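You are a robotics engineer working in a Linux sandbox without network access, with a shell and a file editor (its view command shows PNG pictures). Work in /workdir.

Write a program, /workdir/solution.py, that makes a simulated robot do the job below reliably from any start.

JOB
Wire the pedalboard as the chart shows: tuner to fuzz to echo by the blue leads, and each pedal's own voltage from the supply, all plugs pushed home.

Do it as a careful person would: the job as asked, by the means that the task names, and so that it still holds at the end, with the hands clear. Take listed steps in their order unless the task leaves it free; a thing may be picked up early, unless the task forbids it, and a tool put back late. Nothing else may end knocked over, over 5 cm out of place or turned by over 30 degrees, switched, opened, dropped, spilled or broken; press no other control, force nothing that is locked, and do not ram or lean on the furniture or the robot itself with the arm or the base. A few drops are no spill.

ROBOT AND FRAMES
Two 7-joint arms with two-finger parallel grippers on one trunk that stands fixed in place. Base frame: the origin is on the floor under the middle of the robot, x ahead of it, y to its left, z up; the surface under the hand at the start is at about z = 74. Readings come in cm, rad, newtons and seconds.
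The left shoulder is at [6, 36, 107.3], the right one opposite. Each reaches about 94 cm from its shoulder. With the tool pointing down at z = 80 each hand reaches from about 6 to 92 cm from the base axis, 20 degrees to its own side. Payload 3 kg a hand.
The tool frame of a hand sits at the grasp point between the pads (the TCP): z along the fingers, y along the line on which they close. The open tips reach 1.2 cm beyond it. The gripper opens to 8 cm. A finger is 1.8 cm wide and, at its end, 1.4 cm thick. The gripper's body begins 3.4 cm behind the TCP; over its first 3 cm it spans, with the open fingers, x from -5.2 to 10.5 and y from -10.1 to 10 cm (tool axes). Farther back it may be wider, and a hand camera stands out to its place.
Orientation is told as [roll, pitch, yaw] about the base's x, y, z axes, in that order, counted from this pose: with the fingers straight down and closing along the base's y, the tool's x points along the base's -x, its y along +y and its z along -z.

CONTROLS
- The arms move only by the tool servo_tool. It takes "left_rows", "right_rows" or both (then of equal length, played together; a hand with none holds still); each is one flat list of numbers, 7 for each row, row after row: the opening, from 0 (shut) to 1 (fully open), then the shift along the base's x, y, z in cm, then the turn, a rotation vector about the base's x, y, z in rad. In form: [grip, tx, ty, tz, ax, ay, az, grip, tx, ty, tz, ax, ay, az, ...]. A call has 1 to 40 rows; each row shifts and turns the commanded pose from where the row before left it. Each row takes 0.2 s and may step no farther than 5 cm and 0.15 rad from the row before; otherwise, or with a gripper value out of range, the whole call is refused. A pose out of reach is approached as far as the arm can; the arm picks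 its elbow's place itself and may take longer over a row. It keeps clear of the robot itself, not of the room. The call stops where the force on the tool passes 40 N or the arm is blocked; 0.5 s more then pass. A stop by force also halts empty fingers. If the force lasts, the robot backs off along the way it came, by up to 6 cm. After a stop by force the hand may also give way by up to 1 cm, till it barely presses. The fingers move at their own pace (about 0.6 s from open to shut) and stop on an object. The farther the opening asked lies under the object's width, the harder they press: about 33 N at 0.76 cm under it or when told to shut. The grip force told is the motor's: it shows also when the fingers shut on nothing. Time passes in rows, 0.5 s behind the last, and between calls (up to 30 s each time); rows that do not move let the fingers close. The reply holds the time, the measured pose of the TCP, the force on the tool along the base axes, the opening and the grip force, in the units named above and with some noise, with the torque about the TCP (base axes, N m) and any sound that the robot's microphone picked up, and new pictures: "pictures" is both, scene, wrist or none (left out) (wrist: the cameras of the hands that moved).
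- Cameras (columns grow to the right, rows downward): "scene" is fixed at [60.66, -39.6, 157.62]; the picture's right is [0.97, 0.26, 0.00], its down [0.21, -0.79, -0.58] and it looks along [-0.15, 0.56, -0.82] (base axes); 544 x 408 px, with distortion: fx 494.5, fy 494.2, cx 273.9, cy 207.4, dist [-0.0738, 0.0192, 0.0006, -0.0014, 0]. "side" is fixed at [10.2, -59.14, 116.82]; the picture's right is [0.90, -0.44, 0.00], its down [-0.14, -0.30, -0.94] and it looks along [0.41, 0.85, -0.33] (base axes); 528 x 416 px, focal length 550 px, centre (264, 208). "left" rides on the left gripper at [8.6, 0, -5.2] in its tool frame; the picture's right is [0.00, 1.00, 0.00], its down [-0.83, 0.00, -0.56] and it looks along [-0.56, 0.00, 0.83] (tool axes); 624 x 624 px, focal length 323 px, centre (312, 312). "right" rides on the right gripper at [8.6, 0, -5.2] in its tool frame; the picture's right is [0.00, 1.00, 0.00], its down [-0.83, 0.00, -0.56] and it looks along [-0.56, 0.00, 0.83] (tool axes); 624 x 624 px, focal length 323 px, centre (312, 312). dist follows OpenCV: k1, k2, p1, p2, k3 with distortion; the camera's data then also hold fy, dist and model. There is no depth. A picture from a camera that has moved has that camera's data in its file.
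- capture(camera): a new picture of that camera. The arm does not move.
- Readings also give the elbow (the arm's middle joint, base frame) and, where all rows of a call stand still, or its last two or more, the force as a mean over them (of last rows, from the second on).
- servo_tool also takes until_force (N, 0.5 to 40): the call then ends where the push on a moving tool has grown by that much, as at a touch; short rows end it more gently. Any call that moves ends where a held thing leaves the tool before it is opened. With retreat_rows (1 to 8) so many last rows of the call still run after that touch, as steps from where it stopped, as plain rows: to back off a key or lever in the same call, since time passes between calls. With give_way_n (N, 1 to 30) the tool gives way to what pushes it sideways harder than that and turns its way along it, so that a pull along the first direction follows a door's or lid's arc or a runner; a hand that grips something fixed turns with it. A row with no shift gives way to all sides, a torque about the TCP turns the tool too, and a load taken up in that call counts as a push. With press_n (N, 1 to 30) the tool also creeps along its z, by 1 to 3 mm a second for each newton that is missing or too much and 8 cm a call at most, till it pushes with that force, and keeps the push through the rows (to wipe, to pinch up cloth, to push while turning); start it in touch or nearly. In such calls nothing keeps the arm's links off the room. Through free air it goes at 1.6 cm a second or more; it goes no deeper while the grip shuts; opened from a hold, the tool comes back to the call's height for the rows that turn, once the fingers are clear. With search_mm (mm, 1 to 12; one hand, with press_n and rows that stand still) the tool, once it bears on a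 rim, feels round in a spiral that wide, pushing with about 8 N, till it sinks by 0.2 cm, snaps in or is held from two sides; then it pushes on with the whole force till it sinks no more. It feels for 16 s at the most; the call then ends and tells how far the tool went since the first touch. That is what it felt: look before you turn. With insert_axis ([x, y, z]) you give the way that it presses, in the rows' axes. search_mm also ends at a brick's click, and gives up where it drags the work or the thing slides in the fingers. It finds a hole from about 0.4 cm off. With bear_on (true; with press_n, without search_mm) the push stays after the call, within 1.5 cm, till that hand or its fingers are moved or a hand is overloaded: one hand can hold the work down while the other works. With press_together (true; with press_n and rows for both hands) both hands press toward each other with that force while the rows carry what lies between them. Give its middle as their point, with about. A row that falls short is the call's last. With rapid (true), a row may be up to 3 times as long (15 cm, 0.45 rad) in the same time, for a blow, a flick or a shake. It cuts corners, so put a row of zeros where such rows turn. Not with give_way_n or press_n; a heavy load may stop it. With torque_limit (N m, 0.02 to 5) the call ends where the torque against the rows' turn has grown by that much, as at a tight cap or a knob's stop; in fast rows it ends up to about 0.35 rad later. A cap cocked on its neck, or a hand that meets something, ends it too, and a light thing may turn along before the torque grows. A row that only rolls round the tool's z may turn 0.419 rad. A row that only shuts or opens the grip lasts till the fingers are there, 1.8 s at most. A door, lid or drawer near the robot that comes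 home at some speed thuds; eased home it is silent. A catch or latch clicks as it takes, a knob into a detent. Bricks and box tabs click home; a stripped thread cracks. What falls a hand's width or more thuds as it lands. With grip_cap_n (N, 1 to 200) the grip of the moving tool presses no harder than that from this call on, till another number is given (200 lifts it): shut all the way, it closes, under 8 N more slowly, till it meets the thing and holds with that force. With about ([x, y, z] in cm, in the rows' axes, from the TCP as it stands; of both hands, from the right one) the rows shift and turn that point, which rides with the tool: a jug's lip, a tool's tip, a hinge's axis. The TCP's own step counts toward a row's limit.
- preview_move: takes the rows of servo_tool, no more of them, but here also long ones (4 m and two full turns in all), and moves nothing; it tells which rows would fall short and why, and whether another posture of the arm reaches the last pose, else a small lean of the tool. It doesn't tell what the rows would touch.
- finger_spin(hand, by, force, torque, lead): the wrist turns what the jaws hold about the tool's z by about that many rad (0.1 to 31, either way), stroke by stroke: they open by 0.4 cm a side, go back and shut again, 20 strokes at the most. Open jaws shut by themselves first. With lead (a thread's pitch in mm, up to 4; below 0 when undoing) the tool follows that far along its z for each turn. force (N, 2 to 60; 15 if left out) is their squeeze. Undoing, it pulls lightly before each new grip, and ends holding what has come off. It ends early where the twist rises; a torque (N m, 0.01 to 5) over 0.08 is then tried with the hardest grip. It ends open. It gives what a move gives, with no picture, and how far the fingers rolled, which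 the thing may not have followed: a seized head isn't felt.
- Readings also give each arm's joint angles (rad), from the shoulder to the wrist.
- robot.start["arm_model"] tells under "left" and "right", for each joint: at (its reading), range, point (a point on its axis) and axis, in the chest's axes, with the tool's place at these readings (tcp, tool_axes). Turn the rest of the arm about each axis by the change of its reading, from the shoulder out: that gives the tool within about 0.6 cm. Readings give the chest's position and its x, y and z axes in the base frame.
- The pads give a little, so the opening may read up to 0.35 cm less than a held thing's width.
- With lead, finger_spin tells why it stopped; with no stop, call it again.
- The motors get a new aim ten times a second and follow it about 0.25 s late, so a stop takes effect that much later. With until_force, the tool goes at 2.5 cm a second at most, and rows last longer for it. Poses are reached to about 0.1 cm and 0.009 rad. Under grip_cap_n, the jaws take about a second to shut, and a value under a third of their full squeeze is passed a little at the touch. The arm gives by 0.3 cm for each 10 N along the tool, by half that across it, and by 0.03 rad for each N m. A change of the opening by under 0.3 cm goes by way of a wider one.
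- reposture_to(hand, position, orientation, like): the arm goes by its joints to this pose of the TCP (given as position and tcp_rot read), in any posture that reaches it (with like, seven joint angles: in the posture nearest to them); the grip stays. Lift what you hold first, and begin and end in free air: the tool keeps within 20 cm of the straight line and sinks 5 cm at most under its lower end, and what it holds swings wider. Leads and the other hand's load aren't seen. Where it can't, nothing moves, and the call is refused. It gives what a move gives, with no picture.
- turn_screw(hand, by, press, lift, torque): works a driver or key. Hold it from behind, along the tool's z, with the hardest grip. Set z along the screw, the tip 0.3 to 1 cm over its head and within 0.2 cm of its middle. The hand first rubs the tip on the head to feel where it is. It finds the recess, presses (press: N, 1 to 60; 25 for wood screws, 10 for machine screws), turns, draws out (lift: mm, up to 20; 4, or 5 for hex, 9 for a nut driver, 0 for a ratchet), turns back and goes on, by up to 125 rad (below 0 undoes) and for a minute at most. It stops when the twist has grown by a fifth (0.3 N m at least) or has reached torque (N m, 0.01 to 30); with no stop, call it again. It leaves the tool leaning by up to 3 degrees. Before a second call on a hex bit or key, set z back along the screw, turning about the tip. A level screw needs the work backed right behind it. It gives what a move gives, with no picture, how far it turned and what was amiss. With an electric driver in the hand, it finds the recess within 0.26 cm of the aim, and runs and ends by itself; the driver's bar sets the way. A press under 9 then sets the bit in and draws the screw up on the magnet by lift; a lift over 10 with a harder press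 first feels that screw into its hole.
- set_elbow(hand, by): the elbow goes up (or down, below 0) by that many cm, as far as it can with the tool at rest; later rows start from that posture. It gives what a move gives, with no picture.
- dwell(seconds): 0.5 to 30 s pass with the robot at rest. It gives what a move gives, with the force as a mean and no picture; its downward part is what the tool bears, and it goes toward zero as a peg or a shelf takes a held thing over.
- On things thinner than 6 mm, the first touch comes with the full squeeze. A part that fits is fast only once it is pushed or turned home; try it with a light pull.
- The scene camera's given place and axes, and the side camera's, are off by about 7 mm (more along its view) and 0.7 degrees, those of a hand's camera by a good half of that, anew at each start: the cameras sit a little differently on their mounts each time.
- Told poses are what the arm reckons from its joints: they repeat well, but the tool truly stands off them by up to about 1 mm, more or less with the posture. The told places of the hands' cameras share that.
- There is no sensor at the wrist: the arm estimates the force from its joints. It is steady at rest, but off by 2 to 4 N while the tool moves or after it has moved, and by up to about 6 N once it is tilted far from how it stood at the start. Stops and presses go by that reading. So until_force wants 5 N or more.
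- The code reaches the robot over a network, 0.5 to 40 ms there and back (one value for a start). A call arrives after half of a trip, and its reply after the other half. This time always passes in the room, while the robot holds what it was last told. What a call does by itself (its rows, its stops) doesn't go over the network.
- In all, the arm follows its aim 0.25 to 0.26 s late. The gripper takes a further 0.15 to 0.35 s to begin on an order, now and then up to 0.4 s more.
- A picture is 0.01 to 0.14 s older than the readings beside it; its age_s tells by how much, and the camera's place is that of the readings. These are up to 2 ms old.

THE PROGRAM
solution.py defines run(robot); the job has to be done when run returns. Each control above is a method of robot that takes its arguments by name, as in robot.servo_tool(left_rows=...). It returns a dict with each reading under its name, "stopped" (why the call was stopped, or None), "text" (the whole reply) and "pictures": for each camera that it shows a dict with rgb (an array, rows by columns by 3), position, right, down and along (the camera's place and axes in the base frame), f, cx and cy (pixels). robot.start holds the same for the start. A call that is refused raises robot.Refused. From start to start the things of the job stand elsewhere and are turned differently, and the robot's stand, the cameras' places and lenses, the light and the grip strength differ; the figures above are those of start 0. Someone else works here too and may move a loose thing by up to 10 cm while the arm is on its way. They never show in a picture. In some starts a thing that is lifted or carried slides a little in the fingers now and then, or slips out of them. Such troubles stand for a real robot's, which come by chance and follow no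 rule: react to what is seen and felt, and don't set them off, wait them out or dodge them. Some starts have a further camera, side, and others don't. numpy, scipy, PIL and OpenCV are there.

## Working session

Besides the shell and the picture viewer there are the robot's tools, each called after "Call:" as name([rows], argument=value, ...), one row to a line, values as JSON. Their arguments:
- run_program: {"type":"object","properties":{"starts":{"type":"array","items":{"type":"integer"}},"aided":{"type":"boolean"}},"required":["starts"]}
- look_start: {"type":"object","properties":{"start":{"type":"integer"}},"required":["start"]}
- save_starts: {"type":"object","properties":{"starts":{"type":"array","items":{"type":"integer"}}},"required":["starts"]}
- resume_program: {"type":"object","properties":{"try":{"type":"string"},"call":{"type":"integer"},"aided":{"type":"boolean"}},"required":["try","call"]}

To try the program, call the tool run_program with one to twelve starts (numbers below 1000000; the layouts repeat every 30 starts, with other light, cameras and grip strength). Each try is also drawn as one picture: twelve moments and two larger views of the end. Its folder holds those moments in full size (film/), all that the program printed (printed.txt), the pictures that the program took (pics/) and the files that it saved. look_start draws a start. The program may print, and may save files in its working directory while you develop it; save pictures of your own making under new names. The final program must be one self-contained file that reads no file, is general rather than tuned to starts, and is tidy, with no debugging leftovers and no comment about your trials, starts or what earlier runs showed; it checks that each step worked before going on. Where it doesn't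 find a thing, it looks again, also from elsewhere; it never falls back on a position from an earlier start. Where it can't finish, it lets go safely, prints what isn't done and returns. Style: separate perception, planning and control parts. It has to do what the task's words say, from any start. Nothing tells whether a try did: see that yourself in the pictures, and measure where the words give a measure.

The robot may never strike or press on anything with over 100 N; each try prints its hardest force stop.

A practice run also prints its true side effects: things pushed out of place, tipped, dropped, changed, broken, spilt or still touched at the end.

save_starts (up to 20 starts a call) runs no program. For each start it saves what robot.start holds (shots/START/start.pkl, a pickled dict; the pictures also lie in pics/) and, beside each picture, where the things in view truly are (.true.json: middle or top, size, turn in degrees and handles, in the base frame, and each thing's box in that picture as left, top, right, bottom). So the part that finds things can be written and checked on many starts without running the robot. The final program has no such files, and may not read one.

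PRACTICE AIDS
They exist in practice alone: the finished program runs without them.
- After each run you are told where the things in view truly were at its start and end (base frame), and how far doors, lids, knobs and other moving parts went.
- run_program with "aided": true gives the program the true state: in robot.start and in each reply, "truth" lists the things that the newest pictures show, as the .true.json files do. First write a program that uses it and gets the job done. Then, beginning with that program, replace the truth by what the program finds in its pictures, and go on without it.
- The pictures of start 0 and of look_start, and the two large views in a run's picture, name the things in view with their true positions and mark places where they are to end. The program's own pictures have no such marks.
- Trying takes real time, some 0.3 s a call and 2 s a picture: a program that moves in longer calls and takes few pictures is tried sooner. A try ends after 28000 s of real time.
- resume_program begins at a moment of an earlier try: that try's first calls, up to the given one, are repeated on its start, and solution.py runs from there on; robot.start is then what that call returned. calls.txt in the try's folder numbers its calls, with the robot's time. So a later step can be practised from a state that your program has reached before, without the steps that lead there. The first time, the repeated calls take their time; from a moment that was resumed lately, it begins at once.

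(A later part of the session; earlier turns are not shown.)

View /workdir/tmp/a.png

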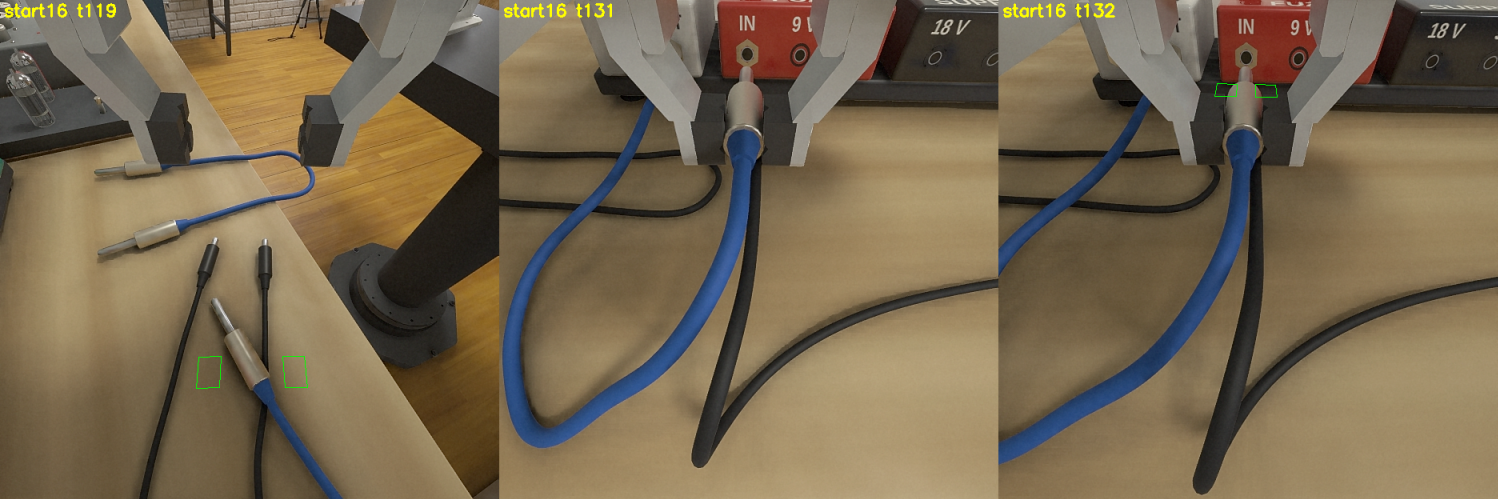

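```bash
cd /workdir && wc -l src/*.py && cat build.py && cat src/a_facts.py src/e_kinematics.py
```

```text
  132 src/a_facts.py
  163 src/b_board.py
  316 src/c_table.py
  117 src/d_outline.py
   87 src/e_kinematics.py
  204 src/f_grasp.py
  125 src/f_moves.py
  235 src/f_outlook.py
   89 src/g_arm.py
  491 src/h_job.py
 1959 total
import sys,glob
parts=[open(f).read().strip('\n') for f in sorted(glob.glob('/workdir/src/*.py'))]
text='\n\n\n'.join(parts)+'\n'
open('/workdir/lib.py','w').write(text)
if len(sys.argv)>1 and sys.argv[1]!='final':
    text+='\n\n'+open('/workdir/devkit.py').read()+'\n\n'+open('/workdir/'+sys.argv[1]).read()
if len(sys.argv)>1: open('/workdir/solution.py','w').write(text)
"""Wire the pedalboard: two blue patch leads and two black power leads.

Lengths are in cm and angles in rad, in the robot's base frame unless said otherwise.
"""
from collections import Counter, namedtuple
from dataclasses import dataclass, replace
from functools import cache, cached_property
from itertools import product

import cv2
import numpy as np
from scipy.optimize import least_squares
from scipy.spatial import cKDTree
from scipy.spatial.transform import Rotation

# ======================================================================================
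# What is known beforehand: the chart and the sizes of the things and of the hand
# ======================================================================================

TABLE = 74.0
UP, STILL = np.array([0.0, 0.0, 1.0]), np.zeros(3)


@dataclass(frozen=True)
class Kind:
    """A type of lead. Places along the plug count from its middle toward its tip."""
    name: str
    boot: float           # where the cord enters the boot
    body: tuple           # rear and front end of the body
    tip: float
    radius: float         # of the body
    shaft_radius: float
    cord_radius: float
    hold: float           # where the fingers take the body
    seated: float         # how far its middle stays outside the socket
    push: float           # the force that surely sends it home
    lands: float          # the hand lets it down so far from the board, as its cord pushes the lower plug ahead;
    drift: float          # that plug comes to lie so far to the side of where it hung
    spread: float         # half the width that the lead may take up when it is laid down


PATCH = Kind("blue", -3.75, (-2.8, 0.7), 3.7, 0.7, 0.32, 0.275, -1.25, 0.55, 19.0, 11.0, 4.8, 6.3)
POWER = Kind("black", -2.28, (-1.27, 1.3), 2.2, 0.525, 0.275, 0.19, -0.45, 1.2, 15.0, 19.5, 1.6, 4.2)
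CORD_LENGTH = 33.0


@dataclass(frozen=True)
class Socket:
    name: str
    kind: Kind
    side: float           # to the left of the board's middle


SOCKETS = {socket.name: socket for socket in (
    Socket("tuner in", PATCH, 19.2), Socket("tuner out", PATCH, 15.6),
    Socket("fuzz in", PATCH, 10.4), Socket("fuzz 9 V", POWER, 6.8), Socket("fuzz out", PATCH, 3.2),
    Socket("supply 18 V", POWER, -2.4), Socket("supply 9 V", POWER, -6.4),
    Socket("echo in", PATCH, -12.0), Socket("echo 18 V", POWER, -15.6), Socket("echo out", PATCH, -19.2))}

# Each wire of the chart: its left and its right socket.
CHART = [(SOCKETS[left], SOCKETS[right]) for left, right in (
    ("fuzz out", "echo in"), ("fuzz 9 V", "supply 9 V"),
    ("supply 18 V", "echo 18 V"), ("tuner out", "fuzz in"))]

SOCKET_HEIGHT = TABLE + 3.95
PEDAL_BOTTOM, PEDAL_TOP, KNOB_TOP = TABLE + 2.5, TABLE + 6.5, TABLE + 8.2
PEDAL_HALF_WIDTH, PEDAL_DEPTH = 5.4, 10.7
FUZZ_SIDE, ECHO_SIDE = 6.8, -15.6
BOARD_HALF_WIDTH, BOARD_DEPTH = 22.2, 13.0

FINGER_REACH = 1.27       # beyond the TCP
FINGER_WIDTH, FINGER_THICKNESS = 1.8, 1.43
FULL_OPENING = 8.0


def heading(angle):
    return np.array([np.cos(angle), np.sin(angle), 0.0])


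def wrap(angle):
    return (angle + np.pi) % (2 * np.pi) - np.pi


@dataclass(frozen=True, eq=False)
class Pose:
    """A pose of the TCP: fingers down, facing `yaw`, their tips leaning forward by `tilt`."""
    position: np.ndarray
    yaw: float
    tilt: float = 0.0

    @cached_property
    def axes(self):
        return Rotation.from_euler("yz", [-self.tilt, self.yaw]).as_matrix() * [-1, 1, -1]

    def shifted(self, shift):
        return replace(self, position=self.position + shift)

    def at_height(self, z):
        return self.shifted((z - self.position[2]) * UP)

    def toward(self, other, share):
        return Pose(self.position + share * (other.position - self.position),
                    self.yaw + share * (other.yaw - self.yaw),
                    self.tilt + share * (other.tilt - self.tilt))


@dataclass(frozen=True, eq=False)
class Board:
    """The pedalboard: the middle of its row of sockets, and the way that plugs go in."""
    origin: np.ndarray
    yaw: float

    def point(self, side, out, z):
        """The place `side` to the left of the middle and `out` in front of the sockets."""
        side, out, z = (part[..., None] for part in np.broadcast_arrays(side, out, z))
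        return (self.origin * [1, 1, 0] + side * heading(self.yaw + np.pi / 2)
                - out * heading(self.yaw) + z * UP)

    def local(self, points):
        """The side and out of these places."""
        offset = points - self.origin
        return offset @ heading(self.yaw + np.pi / 2), -offset @ heading(self.yaw)

    def mouth(self, socket):
        return self.point(socket.side, 0.0, self.origin[2])

    def moved(self, change):
        return Board(self.origin + change[:3], self.yaw + change[3])


class Trouble(Exception):
    """A step did not work; the message tells which."""
# ======================================================================================
# Planning: the arm's posture
# ======================================================================================

def glide(start, end, step, turn, eased=False):
    """Poses from `start` to `end`, at most `step` and `turn` apart."""
    count = max(np.linalg.norm(end.position - start.position) / step,
                np.hypot(end.yaw - start.yaw, end.tilt - start.tilt) / turn)
    count = max(1, int(np.ceil(count * (1.5 if eased else 1))))
    shares = np.arange(1, count + 1) / count
    return [start.toward(end, share) for share in (shares ** 2 * (3 - 2 * shares) if eased else shares)]


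class Kinematics:
    """Foresees an arm's postures, to keep its joints in range and its elbow within the shoulder's width."""
    ELBOW_OUT = 2.0
    LONGEST = 70.5        # from shoulder to wrist

    def __init__(self, model, chest, chest_axes):
        frame = np.array(chest_axes).T
        self.rest, self.limits = np.array(model["at"]), np.array(model["range"])
        self.axes = np.array(model["axis"]) @ frame.T
        self.axes /= np.linalg.norm(self.axes, axis=1, keepdims=True)
        self.points = np.array(model["point"]) @ frame.T + chest
        self.tcp = frame @ model["tcp"] + chest
        self.tool = frame @ np.array(model["tool_axes"]).T
        self.shoulder = self.points[1] * [1, 1, 0] + chest[2] * UP
        self.wrist = (self.points[4] - self.tcp) @ self.tool
        self.outward = np.sign(self.shoulder[1])

    def forward(self, joints):
        """The TCP, the tool's axes, the Jacobian and a point on each joint's axis."""
        rotation, shift, axes, points = np.eye(3), np.zeros(3), [], []
        turns = Rotation.from_rotvec(self.axes * (joints - self.rest)[:, None]).as_matrix()
        for axis, point, turn in zip(self.axes, self.points, turns):
            axes.append(rotation @ axis)
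            points.append(rotation @ point + shift)
            shift, rotation = shift + rotation @ (point - turn @ point), rotation @ turn
        tcp, axes, points = rotation @ self.tcp + shift, np.array(axes), np.array(points)
        return tcp, rotation @ self.tool, np.r_[np.cross(axes, tcp - points).T, axes.T], points

    def settle(self, joints, pose):
        """The nearest joint angles for a nearby pose."""
        target = pose.axes
        for _ in range(2):
            tcp, axes, jacobian, _ = self.forward(joints)
            error = np.r_[pose.position - tcp, Rotation.from_matrix(target @ axes.T).as_rotvec()]
            joints = joints + np.linalg.lstsq(jacobian, error, rcond=None)[0]
        return joints

    def too_far(self, pose):
        """Whether the wrist, which stands off the tool's axis, is out of reach whichever way it stands."""
        shoulder = (self.shoulder - pose.position) @ pose.axes
        return np.hypot(np.hypot(*shoulder[:2]) - np.hypot(*self.wrist[:2]), shoulder[2] - self.wrist[2]) > self.LONGEST

    def follows(self, joints, start, poses):
        """Whether the arm gets through these poses from this posture."""
        for end in poses:
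            for pose in glide(start, end, 8.0, 0.4):
                joints = self.settle(joints, pose)
                tcp, _, _, points = self.forward(joints)
                if ((joints < self.limits[:, 0] + 0.04).any() or (joints > self.limits[:, 1] - 0.04).any()
                        or np.linalg.norm(tcp - pose.position) > 0.3
                        or np.linalg.norm(points[4] - self.shoulder) > self.LONGEST
                        or (points[3, 1] - self.shoulder[1]) * self.outward > self.ELBOW_OUT):
                    return False
            start = end
        return True

    def swung(self, joints, pose, sense):
        """The posture with the elbow a little farther in (sense 1) or out (-1)."""
        idle = 0.25 * np.linalg.svd(self.forward(joints)[2])[2][-1]
        return min((self.settle(joints + way * idle, pose) for way in (1, -1)),
                   key=lambda option: sense * self.outward * self.forward(option)[3][3, 1])

    def posture_for(self, joints, start, poses):
        """The posture at `start`, as near the present one as may be, that gets through the poses."""
        if any(self.too_far(pose) for pose in poses):
            return None
        if self.follows(joints, start, poses):
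            return joints
        options = {1: joints, -1: joints}
        for _, sense in product(range(6), (1, -1)):
            options[sense] = self.swung(options[sense], start, sense)
            if self.follows(options[sense], start, poses):
                return options[sense]
        return None
```

```bash
cd /workdir && cat src/f_grasp.py src/f_moves.py
```

```text
# ======================================================================================
# Planning: room for the hand, and grasps
# ======================================================================================

FAIR_GRASP = 3.2               # the highest cost of a grasp that is worth trying
TALL_TOP = TABLE + 11.0
WALL_ROOM = 6.5                # the hand may reach so far past the table's left edge
LOOP_LENGTH = 17.5             # the cord of a finished wire reaches so far out
CORD_MARGIN = 0.8              # the fingers keep so far from where a plugged cord should run
SLANTS = np.radians([0, -10, 10, -20, 20, -30, 30, -40, 40, -50, 50])


def box_points(xs, ys, z):
    return np.array(list(product(xs, ys, [z])))


HAND_UNDERSIDE = np.concatenate([
    box_points([-2.1, 0.0, 2.1], np.linspace(-10.1, 10.1, 15), -3.45),
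    box_points([-5.2, -3.7], [-1.6, 1.6], -4.5),
    box_points([4.0, 6.5, 8.5, 10.5], [-2.6, 0.0, 2.6], -3.3)])


def finger_points(inner, outer, count=7):
    """Places on the ends of both fingers, in the tool's axes, between these distances from the TCP."""
    across = np.linspace(inner, outer, count)
    return box_points(np.linspace(-0.5, 0.5, count) * FINGER_WIDTH, np.r_[-across, across], FINGER_REACH)


def outside_loop(wire, side, out):
    """How far these places lie outside the loop that a wire's cord makes; below zero inside it."""
    left, right = wire
    half = np.interp(out, [6.0, 15.0, LOOP_LENGTH], [(left.side - right.side) / 2, 3.0, 1.0])
    beside = abs(side - (left.side + right.side) / 2) - half
    return np.where(out > LOOP_LENGTH, np.hypot(np.maximum(beside, 0), out - LOOP_LENGTH),
                    np.maximum(beside, out - LOOP_LENGTH))


def cord_cost(room):
    """The cost of coming so near a plugged cord. A finger on it levers its plug out; one under it drags the board."""
    return np.where(room < CORD_MARGIN, np.inf, np.interp(room, [CORD_MARGIN, 2.0], [1.2, 0.0]))


def plug_cost(gap):
    """The cost of coming so near another loose plug."""
    return np.interp(gap, [-0.3, 0.1, 0.4], [4.0, 0.7, 0.0])


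@dataclass(frozen=True, eq=False)
class Scene:
    """What is known of the table at one moment."""
    board: Board
    room: Room
    ground: Ground
    plugs: list
    filled: frozenset

    @property
    def wires(self):
        """The finished wires."""
        return frozenset(wire for wire in CHART if self.filled.issuperset(wire))

    def plugs_of(self, kind):
        return [plug for plug in self.plugs if plug.kind is kind]

    def clearance(self, pose, opening):
        """How far the hand stays from the board, the plugs in it, the wall and other things."""
        fingers = finger_points(opening / 2, opening / 2 + FINGER_THICKNESS, 3)
        points = pose.position + np.r_[HAND_UNDERSIDE, fingers] @ pose.axes.T
        side, out = self.board.local(points)
        boxes = [(0.0, 21.3, 0.2, PEDAL_TOP), (0.0, 21.0, -2.2, KNOB_TOP), (0.0, BOARD_HALF_WIDTH, 0.7, PEDAL_BOTTOM)]
        boxes += [(socket.side, socket.kind.radius, socket.kind.seated - socket.kind.boot,
                   SOCKET_HEIGHT + socket.kind.radius - 0.3) for socket in self.filled]
        gaps = [np.maximum.reduce([abs(side - middle) - half, out - front, -BOARD_DEPTH - out, points[:, 2] - top])
                for middle, half, front, top in boxes]
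        gaps += [np.maximum(self.room.to_tall(points) - 0.3, points[:, 2] - TALL_TOP),
                 self.room.left + WALL_ROOM - points[:, 1]]
        return np.min(gaps)

    def cord_room(self, points):
        """How far all of these places stay from where the plugged cords should run."""
        side, out = self.board.local(points)
        legs = [np.hypot(side - socket.side, np.maximum(out - 11.0, 0)) for socket in self.filled.difference(*self.wires)]
        return np.min([abs(outside_loop(wire, side, out)) for wire in self.wires] + legs, initial=np.inf)

    def clutter(self, points):
        """How surely something lies on the table at these places."""
        return self.ground.grid.at(self.ground.solid, points)

    def raised_cords(self, points, own):
        """The cost of the cords that are seen to slope over these places, from plugged plugs to the table."""
        side, out = self.board.local(points)
        near = np.any([abs(side - socket.side) < 1.5 + 0.3 * out for socket in self.filled], 0) & (out < 15.0)
        if not near.any():
            return 0.0
        rise = np.interp(out, [5.0, 15.0], [3.3, 0.0]) * [[0.75], [1.1]]
        seen = self.ground.view.cast(points * [1, 1, 0] + (Ground.LEVEL + rise)[..., None] * UP, Ground.LEVEL)
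        cords = self.clutter(seen) * (own.gap(seen) > 0.2 if own else 1)
        return (near * cords.max(0) * np.interp(out, [9.0, 14.0], [16.0, 4.0])).mean()


@dataclass(frozen=True, eq=False)
class Grasp:
    pose: Pose
    opening: float
    width: float          # of what the fingers shut on
    cost: float
    retreat: float = 0.0  # how far the hand draws back before it lifts

    def widened(self, left, right):
        return replace(self, pose=self.pose.shifted((left - right) / 2 * self.pose.axes[:, 1]),
                       opening=self.opening + left + right, cost=self.cost + 1.2 * (0.65 - min(left, right)))

    def footprint(self, count=7):
        """Places under the open fingers, and places between them."""
        inner = self.opening / 2
        return [self.pose.position + finger_points(*span, count) @ self.pose.axes.T
                for span in ((inner, inner + FINGER_THICKNESS), (0.0, inner))]


def stances(scene, place, direction, radius, slants=SLANTS):
    """How the hand fits over a round thing that runs along `direction`, with the fingers just touching it.

    Fingers at a slant turn the thing as they shut.
    """
    for slant in slants:
        opening = FINGER_WIDTH * np.tan(abs(slant)) + 2 * radius / np.cos(slant)
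        for tilt in (0.0, 0.14, 0.26):
            height = TABLE + 0.08 + FINGER_REACH * np.cos(tilt) + FINGER_WIDTH / 2 * np.sin(tilt)
            pose = Pose(place, wrap(direction + slant), tilt).at_height(height)
            pose = pose.shifted(-(height - TABLE - radius) * np.tan(tilt) * heading(pose.yaw))
            clearance = scene.clearance(pose, opening + 1.3)
            if clearance >= 0.35 and abs(pose.yaw) < 2.9:
                yield Grasp(pose, opening, 2 * radius, 1.3 * slant ** 2 + 2.5 * tilt + 0.6 * max(1.2 - clearance, 0))
                break


def best_first(grasps):
    return sorted((grasp for grasp in grasps if grasp.cost < np.inf), key=lambda grasp: grasp.cost)


def grasps_at(scene, place, direction, radius, own=None, slants=SLANTS):
    """Ways to take a round thing, each weighed by what else is seen under and between the fingers."""
    neighbours = [plug for plug in scene.plugs if not (own and own.overlaps(plug))
                  and plug.gap(place) < 6.0 and plug.quality > LIKELY_PLUG + 0.05]

    def weighed(grasp):
        under, between = grasp.footprint()
        between = between[abs((between - place) @ heading(direction + np.pi / 2)) > radius + 0.25]
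        both = np.r_[under, between]
        return replace(grasp, cost=grasp.cost + np.interp(radius, [0.3, 0.5, 0.7], [12.0, 7.0, 3.2])
                       * scene.clutter(under).mean() + 4.5 * scene.clutter(between).mean()
                       + cord_cost(scene.cord_room(both)) + scene.raised_cords(both, own)
                       + plug_cost(min([plug.gap(both).min() for plug in neighbours], default=1.0)))

    spares = (0.65, 0.65), (0.3, 0.3), (0.1, 0.65), (0.65, 0.1)
    return [grasp for stance in stances(scene, place, direction, radius, slants)
            for grasp in best_first(weighed(stance.widened(*spare)) for spare in spares)[:1]]


def with_retreat(scene, plug, grasp):
    """The grasp with the retreat that draws the plug's tip out from under the board or a plugged cord."""
    ahead, kind = heading(grasp.pose.yaw), plug.kind
    front = grasp.pose.position + np.linspace(0.0, kind.tip - kind.hold, 8)[:, None] * ahead
    for retreat in np.arange(0.0, 4.1, 1.0):
        moved = replace(grasp, pose=grasp.pose.shifted(-retreat * ahead), opening=grasp.width)
        if scene.cord_room(moved.footprint(3)[0]) < CORD_MARGIN or scene.clearance(moved.pose, grasp.width) < 0.3:
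            break
        side, out = scene.board.local(front[-1] - retreat * ahead)
        if scene.cord_room(front - retreat * ahead) > 1.2 and (out > 1.2 or abs(side) > BOARD_HALF_WIDTH + 0.5):
            return replace(grasp, retreat=retreat, cost=grasp.cost + 0.25 * retreat)
    return replace(grasp, cost=np.inf)


def plug_grasps(scene, plug):
    """Ways to take a plug by its body with its tip ahead, the best first."""
    kind = plug.kind
    return best_first(with_retreat(scene, plug, replace(grasp, cost=grasp.cost + 0.5 * abs(shift) + max(shift, 0)))
                      for shift in ((0.0, -0.6, 0.35) if kind is PATCH else (0.0, -0.3))
                      for grasp in grasps_at(scene, plug.point(kind.hold + shift), plug.yaw, kind.radius, plug))


def cord_places(scene, lead, anywhere=False):
    """Where a lead's cord is seen on the table, near its bend or anywhere: (place, direction, cost)."""
    for k in range(3, len(lead.cord) - 3, 2):
        place, step = np.r_[lead.cord[k], TABLE], lead.cord[k + 1] - lead.cord[k - 1]
        off_middle = CORD_STEP * abs(k - len(lead.cord) / 2)
        if ((anywhere or off_middle < 6.0 and len(lead.plugs) == 2) and scene.room.to_edge(place) > 0.5
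                and scene.ground.grid.at(scene.ground.cord(lead.kind), place) > 0.6):
            for turn in (0.0, np.pi):
                yield place, np.arctan2(step[1], step[0]) + turn, 0.1 * off_middle


def cord_grasps(scene, lead, anywhere):
    """Ways to take a lead by its cord, the best first."""
    return best_first(replace(grasp, cost=grasp.cost + cost) for place, direction, cost in cord_places(scene, lead, anywhere)
                      for grasp in grasps_at(scene, place, direction, lead.kind.cord_radius,
                                             slants=SLANTS if anywhere else SLANTS[[0, 3, 4]]))


def socket_grasp(plug, tilt):
    """The way to take a plug that sticks in a socket."""
    kind = plug.kind
    pose = Pose(plug.point(kind.hold) + (FINGER_REACH - kind.radius) * UP, plug.yaw, tilt)
    return Grasp(pose, 2 * kind.radius + 0.9, 2 * kind.radius, 3.0 * tilt)
# ======================================================================================
# Planning: the moves
# ======================================================================================

FREE_HEIGHT = TABLE + 13.0     # of the TCP: the hand passes over everything on the table
CARRY_HEIGHT = TABLE + 9.0
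SHED_HEIGHT = TABLE + 22.0     # of the TCP: the loop of a finished wire cannot stay on a finger
HANG_HEIGHT = TABLE + 39.0     # of the TCP: a lead hangs clear of the table
LAID_OUT = 9.0                 # the plugs of a lead that is laid down lie so far from the board
BEND_RADIUS, LEG_LENGTH = 2.6, 12.4
RESTS_OUT, SPLAY = 11.3, 0.058  # the loose plug of a begun wire lies so far out, turned so much for each cm of width


def ready_pose(board, socket, tilt):
    """In front of a socket, where the hand's camera sees both it and the held plug."""
    return Pose(board.point(socket.side, 12.5, TABLE + 6.3), board.yaw, tilt)


def watch_pose(board, socket):
    """Above a socket, where the hand's camera sees the plug in it."""
    return Pose(board.point(socket.side, 3.5, FREE_HEIGHT), board.yaw, 0.25)


def way_in(board, socket, hold):
    """The hand's poses: above the place before the socket, lined up before it, and home."""
    home = hold.pose_for(seated_plug(board, socket))
    lined_up = home.shifted(-(socket.kind.tip - socket.kind.seated + 0.9) * heading(board.yaw))
    return lined_up.shifted(2.0 * UP), lined_up, home


def finger_room(board, pose):
    """How far the fingers stay from the pedals' face."""
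    return board.local(pose.position)[1] - FINGER_WIDTH / 2 - FINGER_REACH * np.sin(pose.tilt)


def laid_lead(board, kind, side):
    """A lead as it will lie when it has been laid down: a U with its plugs toward the board."""
    start = LAID_OUT - kind.boot
    leg, arc = np.arange(start, start + LEG_LENGTH, CORD_STEP), np.linspace(0, np.pi, 14)
    cord = board.point(side + BEND_RADIUS * np.r_[1 + 0 * leg, np.cos(arc), -1 + 0 * leg],
                       np.r_[leg, start + LEG_LENGTH + BEND_RADIUS * np.sin(arc), leg[::-1]], 0.0)
    plugs = (Plug(kind, board.point(side + way * BEND_RADIUS, LAID_OUT, TABLE), board.yaw) for way in (1, -1))
    return Lead(tuple(plugs), cord[:, :2])


@dataclass(frozen=True, eq=False)
class Landing:
    """Lift a lead till it hangs, turn it to face the board and let it down. A leaning hand reaches farther."""
    side: float                     # where the lead hangs
    out: float = LAID_OUT + 1.0     # where the hand may let go of it
    low_out: float = LAID_OUT + 1.0  # where the hand is when it has come down
    aside: float = 0.0              # how far the hand goes to the left as it comes down
    turn: float = 0.0               # of the hand, from facing the board
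    lean: float = 0.0

    @classmethod
    def by_plug(cls, kind, side, bend):
        """The cord keeps its bend, so the lower plug comes to lie on that side; the hand makes room for it."""
        return cls(side, low_out=kind.lands, aside=-bend * (2 * BEND_RADIUS + 1.2 - kind.drift))

    @classmethod
    def by_cord(cls, board, lead, pose, side):
        """The landing that lays a lead down at `side`, when the hand holds its cord at `pose`."""
        apex, offset = lead.apex, pose.position - lead.apex.position
        out = max(LAID_OUT - lead.kind.boot + LEG_LENGTH + BEND_RADIUS - offset @ heading(apex.yaw), cls.out)
        return cls(side + np.clip(offset @ heading(apex.yaw + np.pi / 2), -BEND_RADIUS, BEND_RADIUS),
                   out, out - 2.0 * (out > 18.0), turn=wrap(pose.yaw - apex.yaw))

    def route(self, board, start):
        """The poses on the way up, and those on the way down."""
        behind, touch_out, length = (np.interp(self.out, [10.0, 25.0], ends)
                                     for ends in ([8.0, -5.0], [13.5, 9.0], [33.0, 21.0]))
        height = min(TABLE + length + 12.0, HANG_HEIGHT) + 3.0 * self.lean

        def hanging(side, out, yaw):
            place = board.point(side, out, height) + (behind - 5.0 * self.lean) * heading(yaw - self.turn)
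            return Pose(place, yaw, max(start.tilt, self.lean))

        raised, end = start.at_height(CARRY_HEIGHT), self.end(board, start.tilt)
        lifted = hanging(np.clip(board.local(start.position)[0], -8.0, 8.0), 14.5, start.yaw)
        over = hanging(self.side, touch_out, end.yaw)
        return ((raised, raised.toward(lifted, 0.75).at_height(TABLE + 22.0), lifted),
                (over, over.at_height(TABLE + length), end))

    def end(self, board, tilt):
        return Pose(board.point(self.side + self.aside, self.low_out, TABLE + 7.0), board.yaw + self.turn, tilt)

    def laid(self, board, tilt):
        """Where to let go of the lead."""
        return Pose(board.point(self.side + self.aside, self.out, TABLE + FINGER_REACH + 0.3 + tilt),
                    board.yaw + self.turn, tilt)


@dataclass(frozen=True, eq=False)
class Carry:
    """Take `plug` to `socket`, with its lead let down at `landing` first.

    Without a socket, lay the lead down there; without a plug, it is held by its cord.
    """
    plug: Plug
    socket: Socket
    landing: Landing = None

    def route(self, board, start):
        """The poses on the way up, and those on the way down."""
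        if self.landing:
            return self.landing.route(board, start)
        return (start.at_height(FREE_HEIGHT),), (ready_pose(board, self.socket, start.tilt).at_height(FREE_HEIGHT),)

    def poses(self, board, pose):
        """Every pose on the way, from above the grasp at `pose` on."""
        up, down = self.route(board, pose)
        if self.socket is None:
            return pose.at_height(FREE_HEIGHT), pose, *up, *down, self.landing.laid(board, pose.tilt)
        home = way_in(board, self.socket, Hold.of(self.plug, pose))[-1]
        return pose.at_height(FREE_HEIGHT), pose, *up, *down, ready_pose(board, self.socket, pose.tilt), home


@dataclass(frozen=True, eq=False)
class Slide:
    """Push a plug into its socket or draw it out."""
    shift: np.ndarray

    def poses(self, _, pose):
        return pose.at_height(FREE_HEIGHT), pose, pose.shifted(self.shift)
```

```bash
cd /workdir && cat src/f_outlook.py
```

```text
# ======================================================================================
# Planning: the order of the work
# ======================================================================================

LAY_COST, TRAP_COST, COVERED_COST, RETRY_COST, STUCK_COST = 1.8, 1.6, 6.0, 5.0, 12.0
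SCATTER = np.array([[0.0, 0.0], [1.6, -1.0], [-1.6, -1.0], [0.0, 3.0]])      # of a plug that is let down: side and out


def first_socket(wire, bend):
    """The socket to fill first, so that the other plug comes to lie toward its own."""
    return wire[1] if bend > 0 else wire[0]


def wire_over(lead, scene, filled):
    """The uppermost of the finished wires that lie nearest a lead's plugs; `filled` tells the order."""
    side, out = scene.board.local(np.array([plug.middle for plug in lead.plugs]))
    left, right = min(scene.wires, key=lambda wire: outside_loop(wire, side, out).min())
    crossing = [wire for wire in scene.wires if wire[0].side > right.side and wire[1].side < left.side]
    return max(crossing, key=lambda wire: filled.index(wire[0]))


class Memory:
    """What has been tried, so that it is not tried the same way again."""

    def __init__(self):
        self.mishaps = []         # the poses of grasps that came to nothing
        self.landings = []        # (socket, side) of landings after which the other plug could not be taken
        self.undone = Counter()   # the wires that had to be taken out again
        self.shuffles = 0         # moves since the last finished wire that only shifted a lead

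    def price(self, grasp):
        return grasp.cost + sum(0.7 + 1.3 * (abs(pose.yaw - grasp.pose.yaw) < 0.25) for pose in self.mishaps
                                if np.linalg.norm(pose.position - grasp.pose.position) < 1.5)

    def failed_landings(self, socket):
        return [side for first, side in self.landings if first is socket]


class Handle:
    """A part by which to take a lead: the ways the hand fits over it, and how they fare as the table changes.

    Each cost is an array with a row for each place where the part may lie, and a column for each way.
    """

    def __init__(self, board, grasps, scatter, plug=None):
        self.board, self.plug, self.width = board, plug, grasps[0].width if grasps else 0.0
        grasps = [grasp.widened(0.3, 0.3) for grasp in grasps]
        self.cost = np.array([grasp.cost - 0.4 for grasp in grasps]) + 0 * scatter[:, :1]
        shifts = board.point(*scatter.T, 0.0) - board.point(0.0, 0.0, 0.0)
        self.fingers = np.reshape([grasp.footprint(3)[0] for grasp in grasps], (-1, 18, 3)) + shifts[:, None, None]
        self.front = plug.point([plug.kind.hold, plug.kind.tip]) + shifts[:, None] if plug else None
        self.by_wire, self.by_lead = cache(self.by_wire), cache(self.by_lead)

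    def by_wire(self, wire):
        outside = outside_loop(wire, *self.board.local(self.fingers))
        cost = cord_cost(np.maximum(outside.min(-1), -outside.max(-1)) - 0.2) + 1.0 * (outside.max(-1) < 0)
        if self.plug:
            outside = outside_loop(wire, *self.board.local(self.front))
            cost = cost + 2.0 * (np.maximum(outside.min(-1), -outside.max(-1)) < 1.2)[:, None]
        return cost

    def by_lead(self, lead, own):
        plugs = sum(plug_cost(plug.gap(self.fingers).min(-1)) for plug in lead.plugs if plug is not self.plug)
        cords = np.interp(lead.gap(self.fingers).min(-1), [0.1, 0.5], [1.0, 0.0])
        return plugs + (not own) * cords * np.interp(self.width, [0.6, 1.05, 1.4], [3.0, 1.6, 0.8])

    def best(self, wired, lead, others, most):
        """The cost to expect, when these wires are in and these other leads lie about."""
        cost = (self.cost + sum(map(self.by_wire, wired)) + sum(self.by_lead(other, False) for other in others)
                + (self.by_lead(lead, True) if lead else 0.0))
        best = cost.min(-1, initial=np.inf)
        return np.where(best < FAIR_GRASP, best, np.minimum(4 * best - 3 * FAIR_GRASP, most)).mean()


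class Outlook:
    """Weighs the next moves by how hard they leave the rest of the job.

    A plug cannot be taken beside the raised cords of finished wires, and a lead should not be lifted
    from under a wire or another lead. So it may pay to lay a lead aside first.
    """

    def __init__(self, scene, leads, memory):
        self.scene, self.board, self.wired = scene, scene.board, scene.wires
        self.leads, self.memory = frozenset(leads), memory
        for name in ("free", "handle", "cord_handle", "take_cost", "resting", "landings", "trap_cost", "touches",
                     "cover_cost", "remainder"):
            setattr(self, name, cache(getattr(self, name)))
        self.slots = {}
        for kind in (PATCH, POWER):
            sides = [side for side in np.arange(40.0, -40.0, -0.5) if self.free(side - kind.spread, side + kind.spread)]
            self.slots.update({laid_lead(self.board, kind, side): side for side in {*sides[::7], *sides[-1:]}})

    def free(self, right, left):
        """Whether the table has room for a lead to come down between these sides."""
        places = self.board.point(np.linspace(right, left, 6), [[5.0], [9.0], [13.0], [17.0]], TABLE)
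        return (self.scene.room.left - places[1:, :, 1]).min() > 1.5 and self.scene.room.to_tall(places).min() > 1.0

    # ---- How hard a lead is to take, to lift and to let down ----

    def handle(self, plug, doubt):
        grasps = stances(self.scene, plug.point(plug.kind.hold - 0.3), plug.yaw, plug.kind.radius)
        return Handle(self.board, list(grasps), doubt * SCATTER[:4 if doubt else 1], plug)

    def cord_handle(self, lead):
        grasps = [replace(grasp, cost=grasp.cost + cost) for place, direction, cost in cord_places(self.scene, lead)
                  for grasp in stances(self.scene, place, direction, lead.kind.cord_radius, SLANTS[[0, 3, 4]])]
        return Handle(self.board, grasps, SCATTER[:1])

    def take_cost(self, lead, plug, wired, others):
        """The cost of taking a lead by this plug, or by its cord."""
        handle = self.handle(plug, 0.6 * (lead not in self.leads)) if plug else self.cord_handle(lead)
        return handle.best(wired, lead, others, STUCK_COST + 4.0 * len(wired))

    def trap_cost(self, lead, wire):
        outside = outside_loop(wire, *self.board.local(np.insert(lead.spine, 2, 0.0, axis=1)))
        return np.interp(outside.min(), [-1.5, 1.0], [TRAP_COST, 0.0])

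    def touches(self, lead, other):
        return other.gap(lead.spine).min() < (0.0 if {lead, other} <= self.leads else 1.0)

    def cover_cost(self, lead, other):
        if not self.touches(lead, other):
            return 0.0
        if not {lead, other} <= self.leads:
            return 1.0 if other in self.leads else COVERED_COST
        return COVERED_COST * (0.3 if lead.kind is other.kind else lies_under(self.scene.ground, lead, other))

    def lift_cost(self, lead, wired, others):
        return (sum(self.trap_cost(lead, wire) for wire in wired) + sum(self.cover_cost(lead, other) for other in others)
                + 5.0 * max(0.8 - lead.plugs[0].quality, 0))

    def resting(self, socket, offset):
        """The other plug of a lead in this socket, where it should come to lie."""
        place = self.board.point(socket.side + offset, RESTS_OUT, TABLE)
        return self.handle(Plug(socket.kind, place, self.board.yaw + SPLAY * offset), 1.0)

    def landings(self, wire, bend, wired, others):
        """Where to let down the lead for this wire: (cost, side), the best first."""
        socket, options = first_socket(wire, bend), []
        for offset in np.arange(7.5, 18.1, 1.5):
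            rest = socket.side + bend * offset
            side = rest - bend * socket.kind.drift
            if self.free(*sorted([side, rest + bend * 2.5])):
                cost = (self.resting(socket, bend * offset).best(wired, None, others, RETRY_COST)
                        + 0.12 * abs(offset - 13.0) + 0.4 * len(set(CHART[:CHART.index(wire)]) - wired)
                        + sum(0.6 + 1.2 * (abs(side - old) < 2.5) for old in self.memory.failed_landings(socket))
                        + 2.0 * self.memory.undone[wire] * len(others))
                options.append((cost, side))
        return sorted(options)

    def remainder(self, wired, leads, lays):
        """The cost of the best way to wire these leads, laying at most so many of them aside."""
        totals = [3 * STUCK_COST * len(leads)]
        for lead in leads:
            others = leads - {lead}
            wires = [wire for wire in CHART if wire not in wired and wire[0].kind is lead.kind]
            lift = self.lift_cost(lead, wired, others)
            takes = {plug: self.take_cost(lead, plug, wired, others) for plug in lead.plugs}
            for wire in wires:
                direct = [take + cost for plug, take in takes.items() if lead.bend(plug)
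                          for cost, _ in self.landings(wire, lead.bend(plug), wired, others)[:1]]
                if lead in self.leads:
                    take = min(self.take_cost(lead, None, wired, others), *takes.values())
                    direct.append(take + LAY_COST + RETRY_COST)
                totals.append(lift + min(direct, default=2 * STUCK_COST) + self.remainder(wired | {wire}, others, lays))
            if wires and lays and lead in self.leads:
                totals += [lift + take + LAY_COST + self.remainder(wired, others | {laid}, lays - 1)
                           for laid in self.slots if laid.kind is lead.kind
                           and not any(self.touches(laid, other) for other in others)
                           and not any(self.trap_cost(laid, wire) for wire in wired)]
        return min(totals) if leads else 0.0

    # ---- The next moves, each as (cost, grasp, move) ----

    def carries(self, plug, grasps, cost, socket, landing):
        end = landing.end(self.board, 0.0) if socket else landing.laid(self.board, 0.0)
        if self.scene.clearance(end, 3.0) > 0.8:
            for lean in (0.0, 0.5):
                carry = Carry(plug, socket, replace(landing, lean=lean))
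                yield from ((cost + 0.6 * lean, grasp, carry) for grasp in grasps)

    def beginnings(self, plug, grasps, bend, others, cost):
        """Ways to begin a wire with this plug."""
        for wire in CHART:
            if bend and wire not in self.wired and wire[0].kind is plug.kind:
                later = self.remainder(self.wired | {wire}, others, 2)
                for landing_cost, side in self.landings(wire, bend, self.wired, others)[:4]:
                    yield from self.carries(plug, grasps, cost + landing_cost + later,
                                            first_socket(wire, bend), Landing.by_plug(plug.kind, side, bend))

    def places(self, kind, others):
        """Where to lay down a lead of this kind: (cost, side)."""
        reluctance = 0.5 * max(self.memory.shuffles - 1, 0) ** 2
        return [(LAY_COST + reluctance + self.remainder(self.wired, others | {laid}, 1), side)
                for laid, side in self.slots.items() if laid.kind is kind]

    def plug_lays(self, plug, grasps, bend, others, cost):
        """Ways to lay a lead down anew by this plug."""
        for later, side in self.places(plug.kind, others):
            landing = Landing.by_plug(plug.kind, side + bend * (BEND_RADIUS + 0.6 - plug.kind.drift), bend)
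            yield from self.carries(plug, grasps, cost + later + 0.3, None, landing)

    def cord_lays(self, lead, grasps, others, cost):
        """Ways to lay a lead down anew by its cord."""
        for (later, side), grasp in product(self.places(lead.kind, others), grasps):
            landing = Landing.by_cord(self.board, lead, grasp.pose, side)
            if abs(landing.turn) < 2.4 and (landing.out > 20.0 or self.free(side - 9.0, side + 9.0)):
                yield from self.carries(None, [grasp], cost + later, None, landing)

    def fair(self, grasps, desperate):
        return [grasp for grasp in grasps if self.memory.price(grasp) < FAIR_GRASP + 1.5 * desperate][:16]

    def moves(self, lead, desperate):
        """All ways to go on with this lead."""
        others = self.leads - {lead}
        cost = self.lift_cost(lead, self.wired, others)
        for plug in lead.plugs:
            if grasps := self.fair(plug_grasps(self.scene, plug), desperate):
                yield from self.beginnings(plug, grasps, lead.bend(plug), others, cost)
                yield from self.plug_lays(plug, grasps, lead.bend(plug) or 1, others, cost)
        if grasps := self.fair(cord_grasps(self.scene, lead, desperate), desperate):
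            yield from self.cord_lays(lead, grasps, others, cost)

    def hemmed_in(self, lead):
        """Whether another loose lead is in the way of this one."""
        return any(other.gap(lead.spine).min() < 2.0 for other in self.leads - {lead})

    def withdrawals(self, wire, socket, again):
        """Ways to go on by drawing out the only plug of this wire, which is in `socket`; it may go in `again`."""
        plug, bend = seated_plug(self.board, socket), 1 if socket is wire[1] else -1
        grasps = [socket_grasp(plug, tilt) for tilt in (0.0, 0.2)]
        yield from self.plug_lays(plug, grasps, bend, self.leads, 0.0)
        if again:
            yield from (option for option in self.beginnings(plug, grasps, bend, self.leads, 0.0)
                        if option[2].socket is socket)
```

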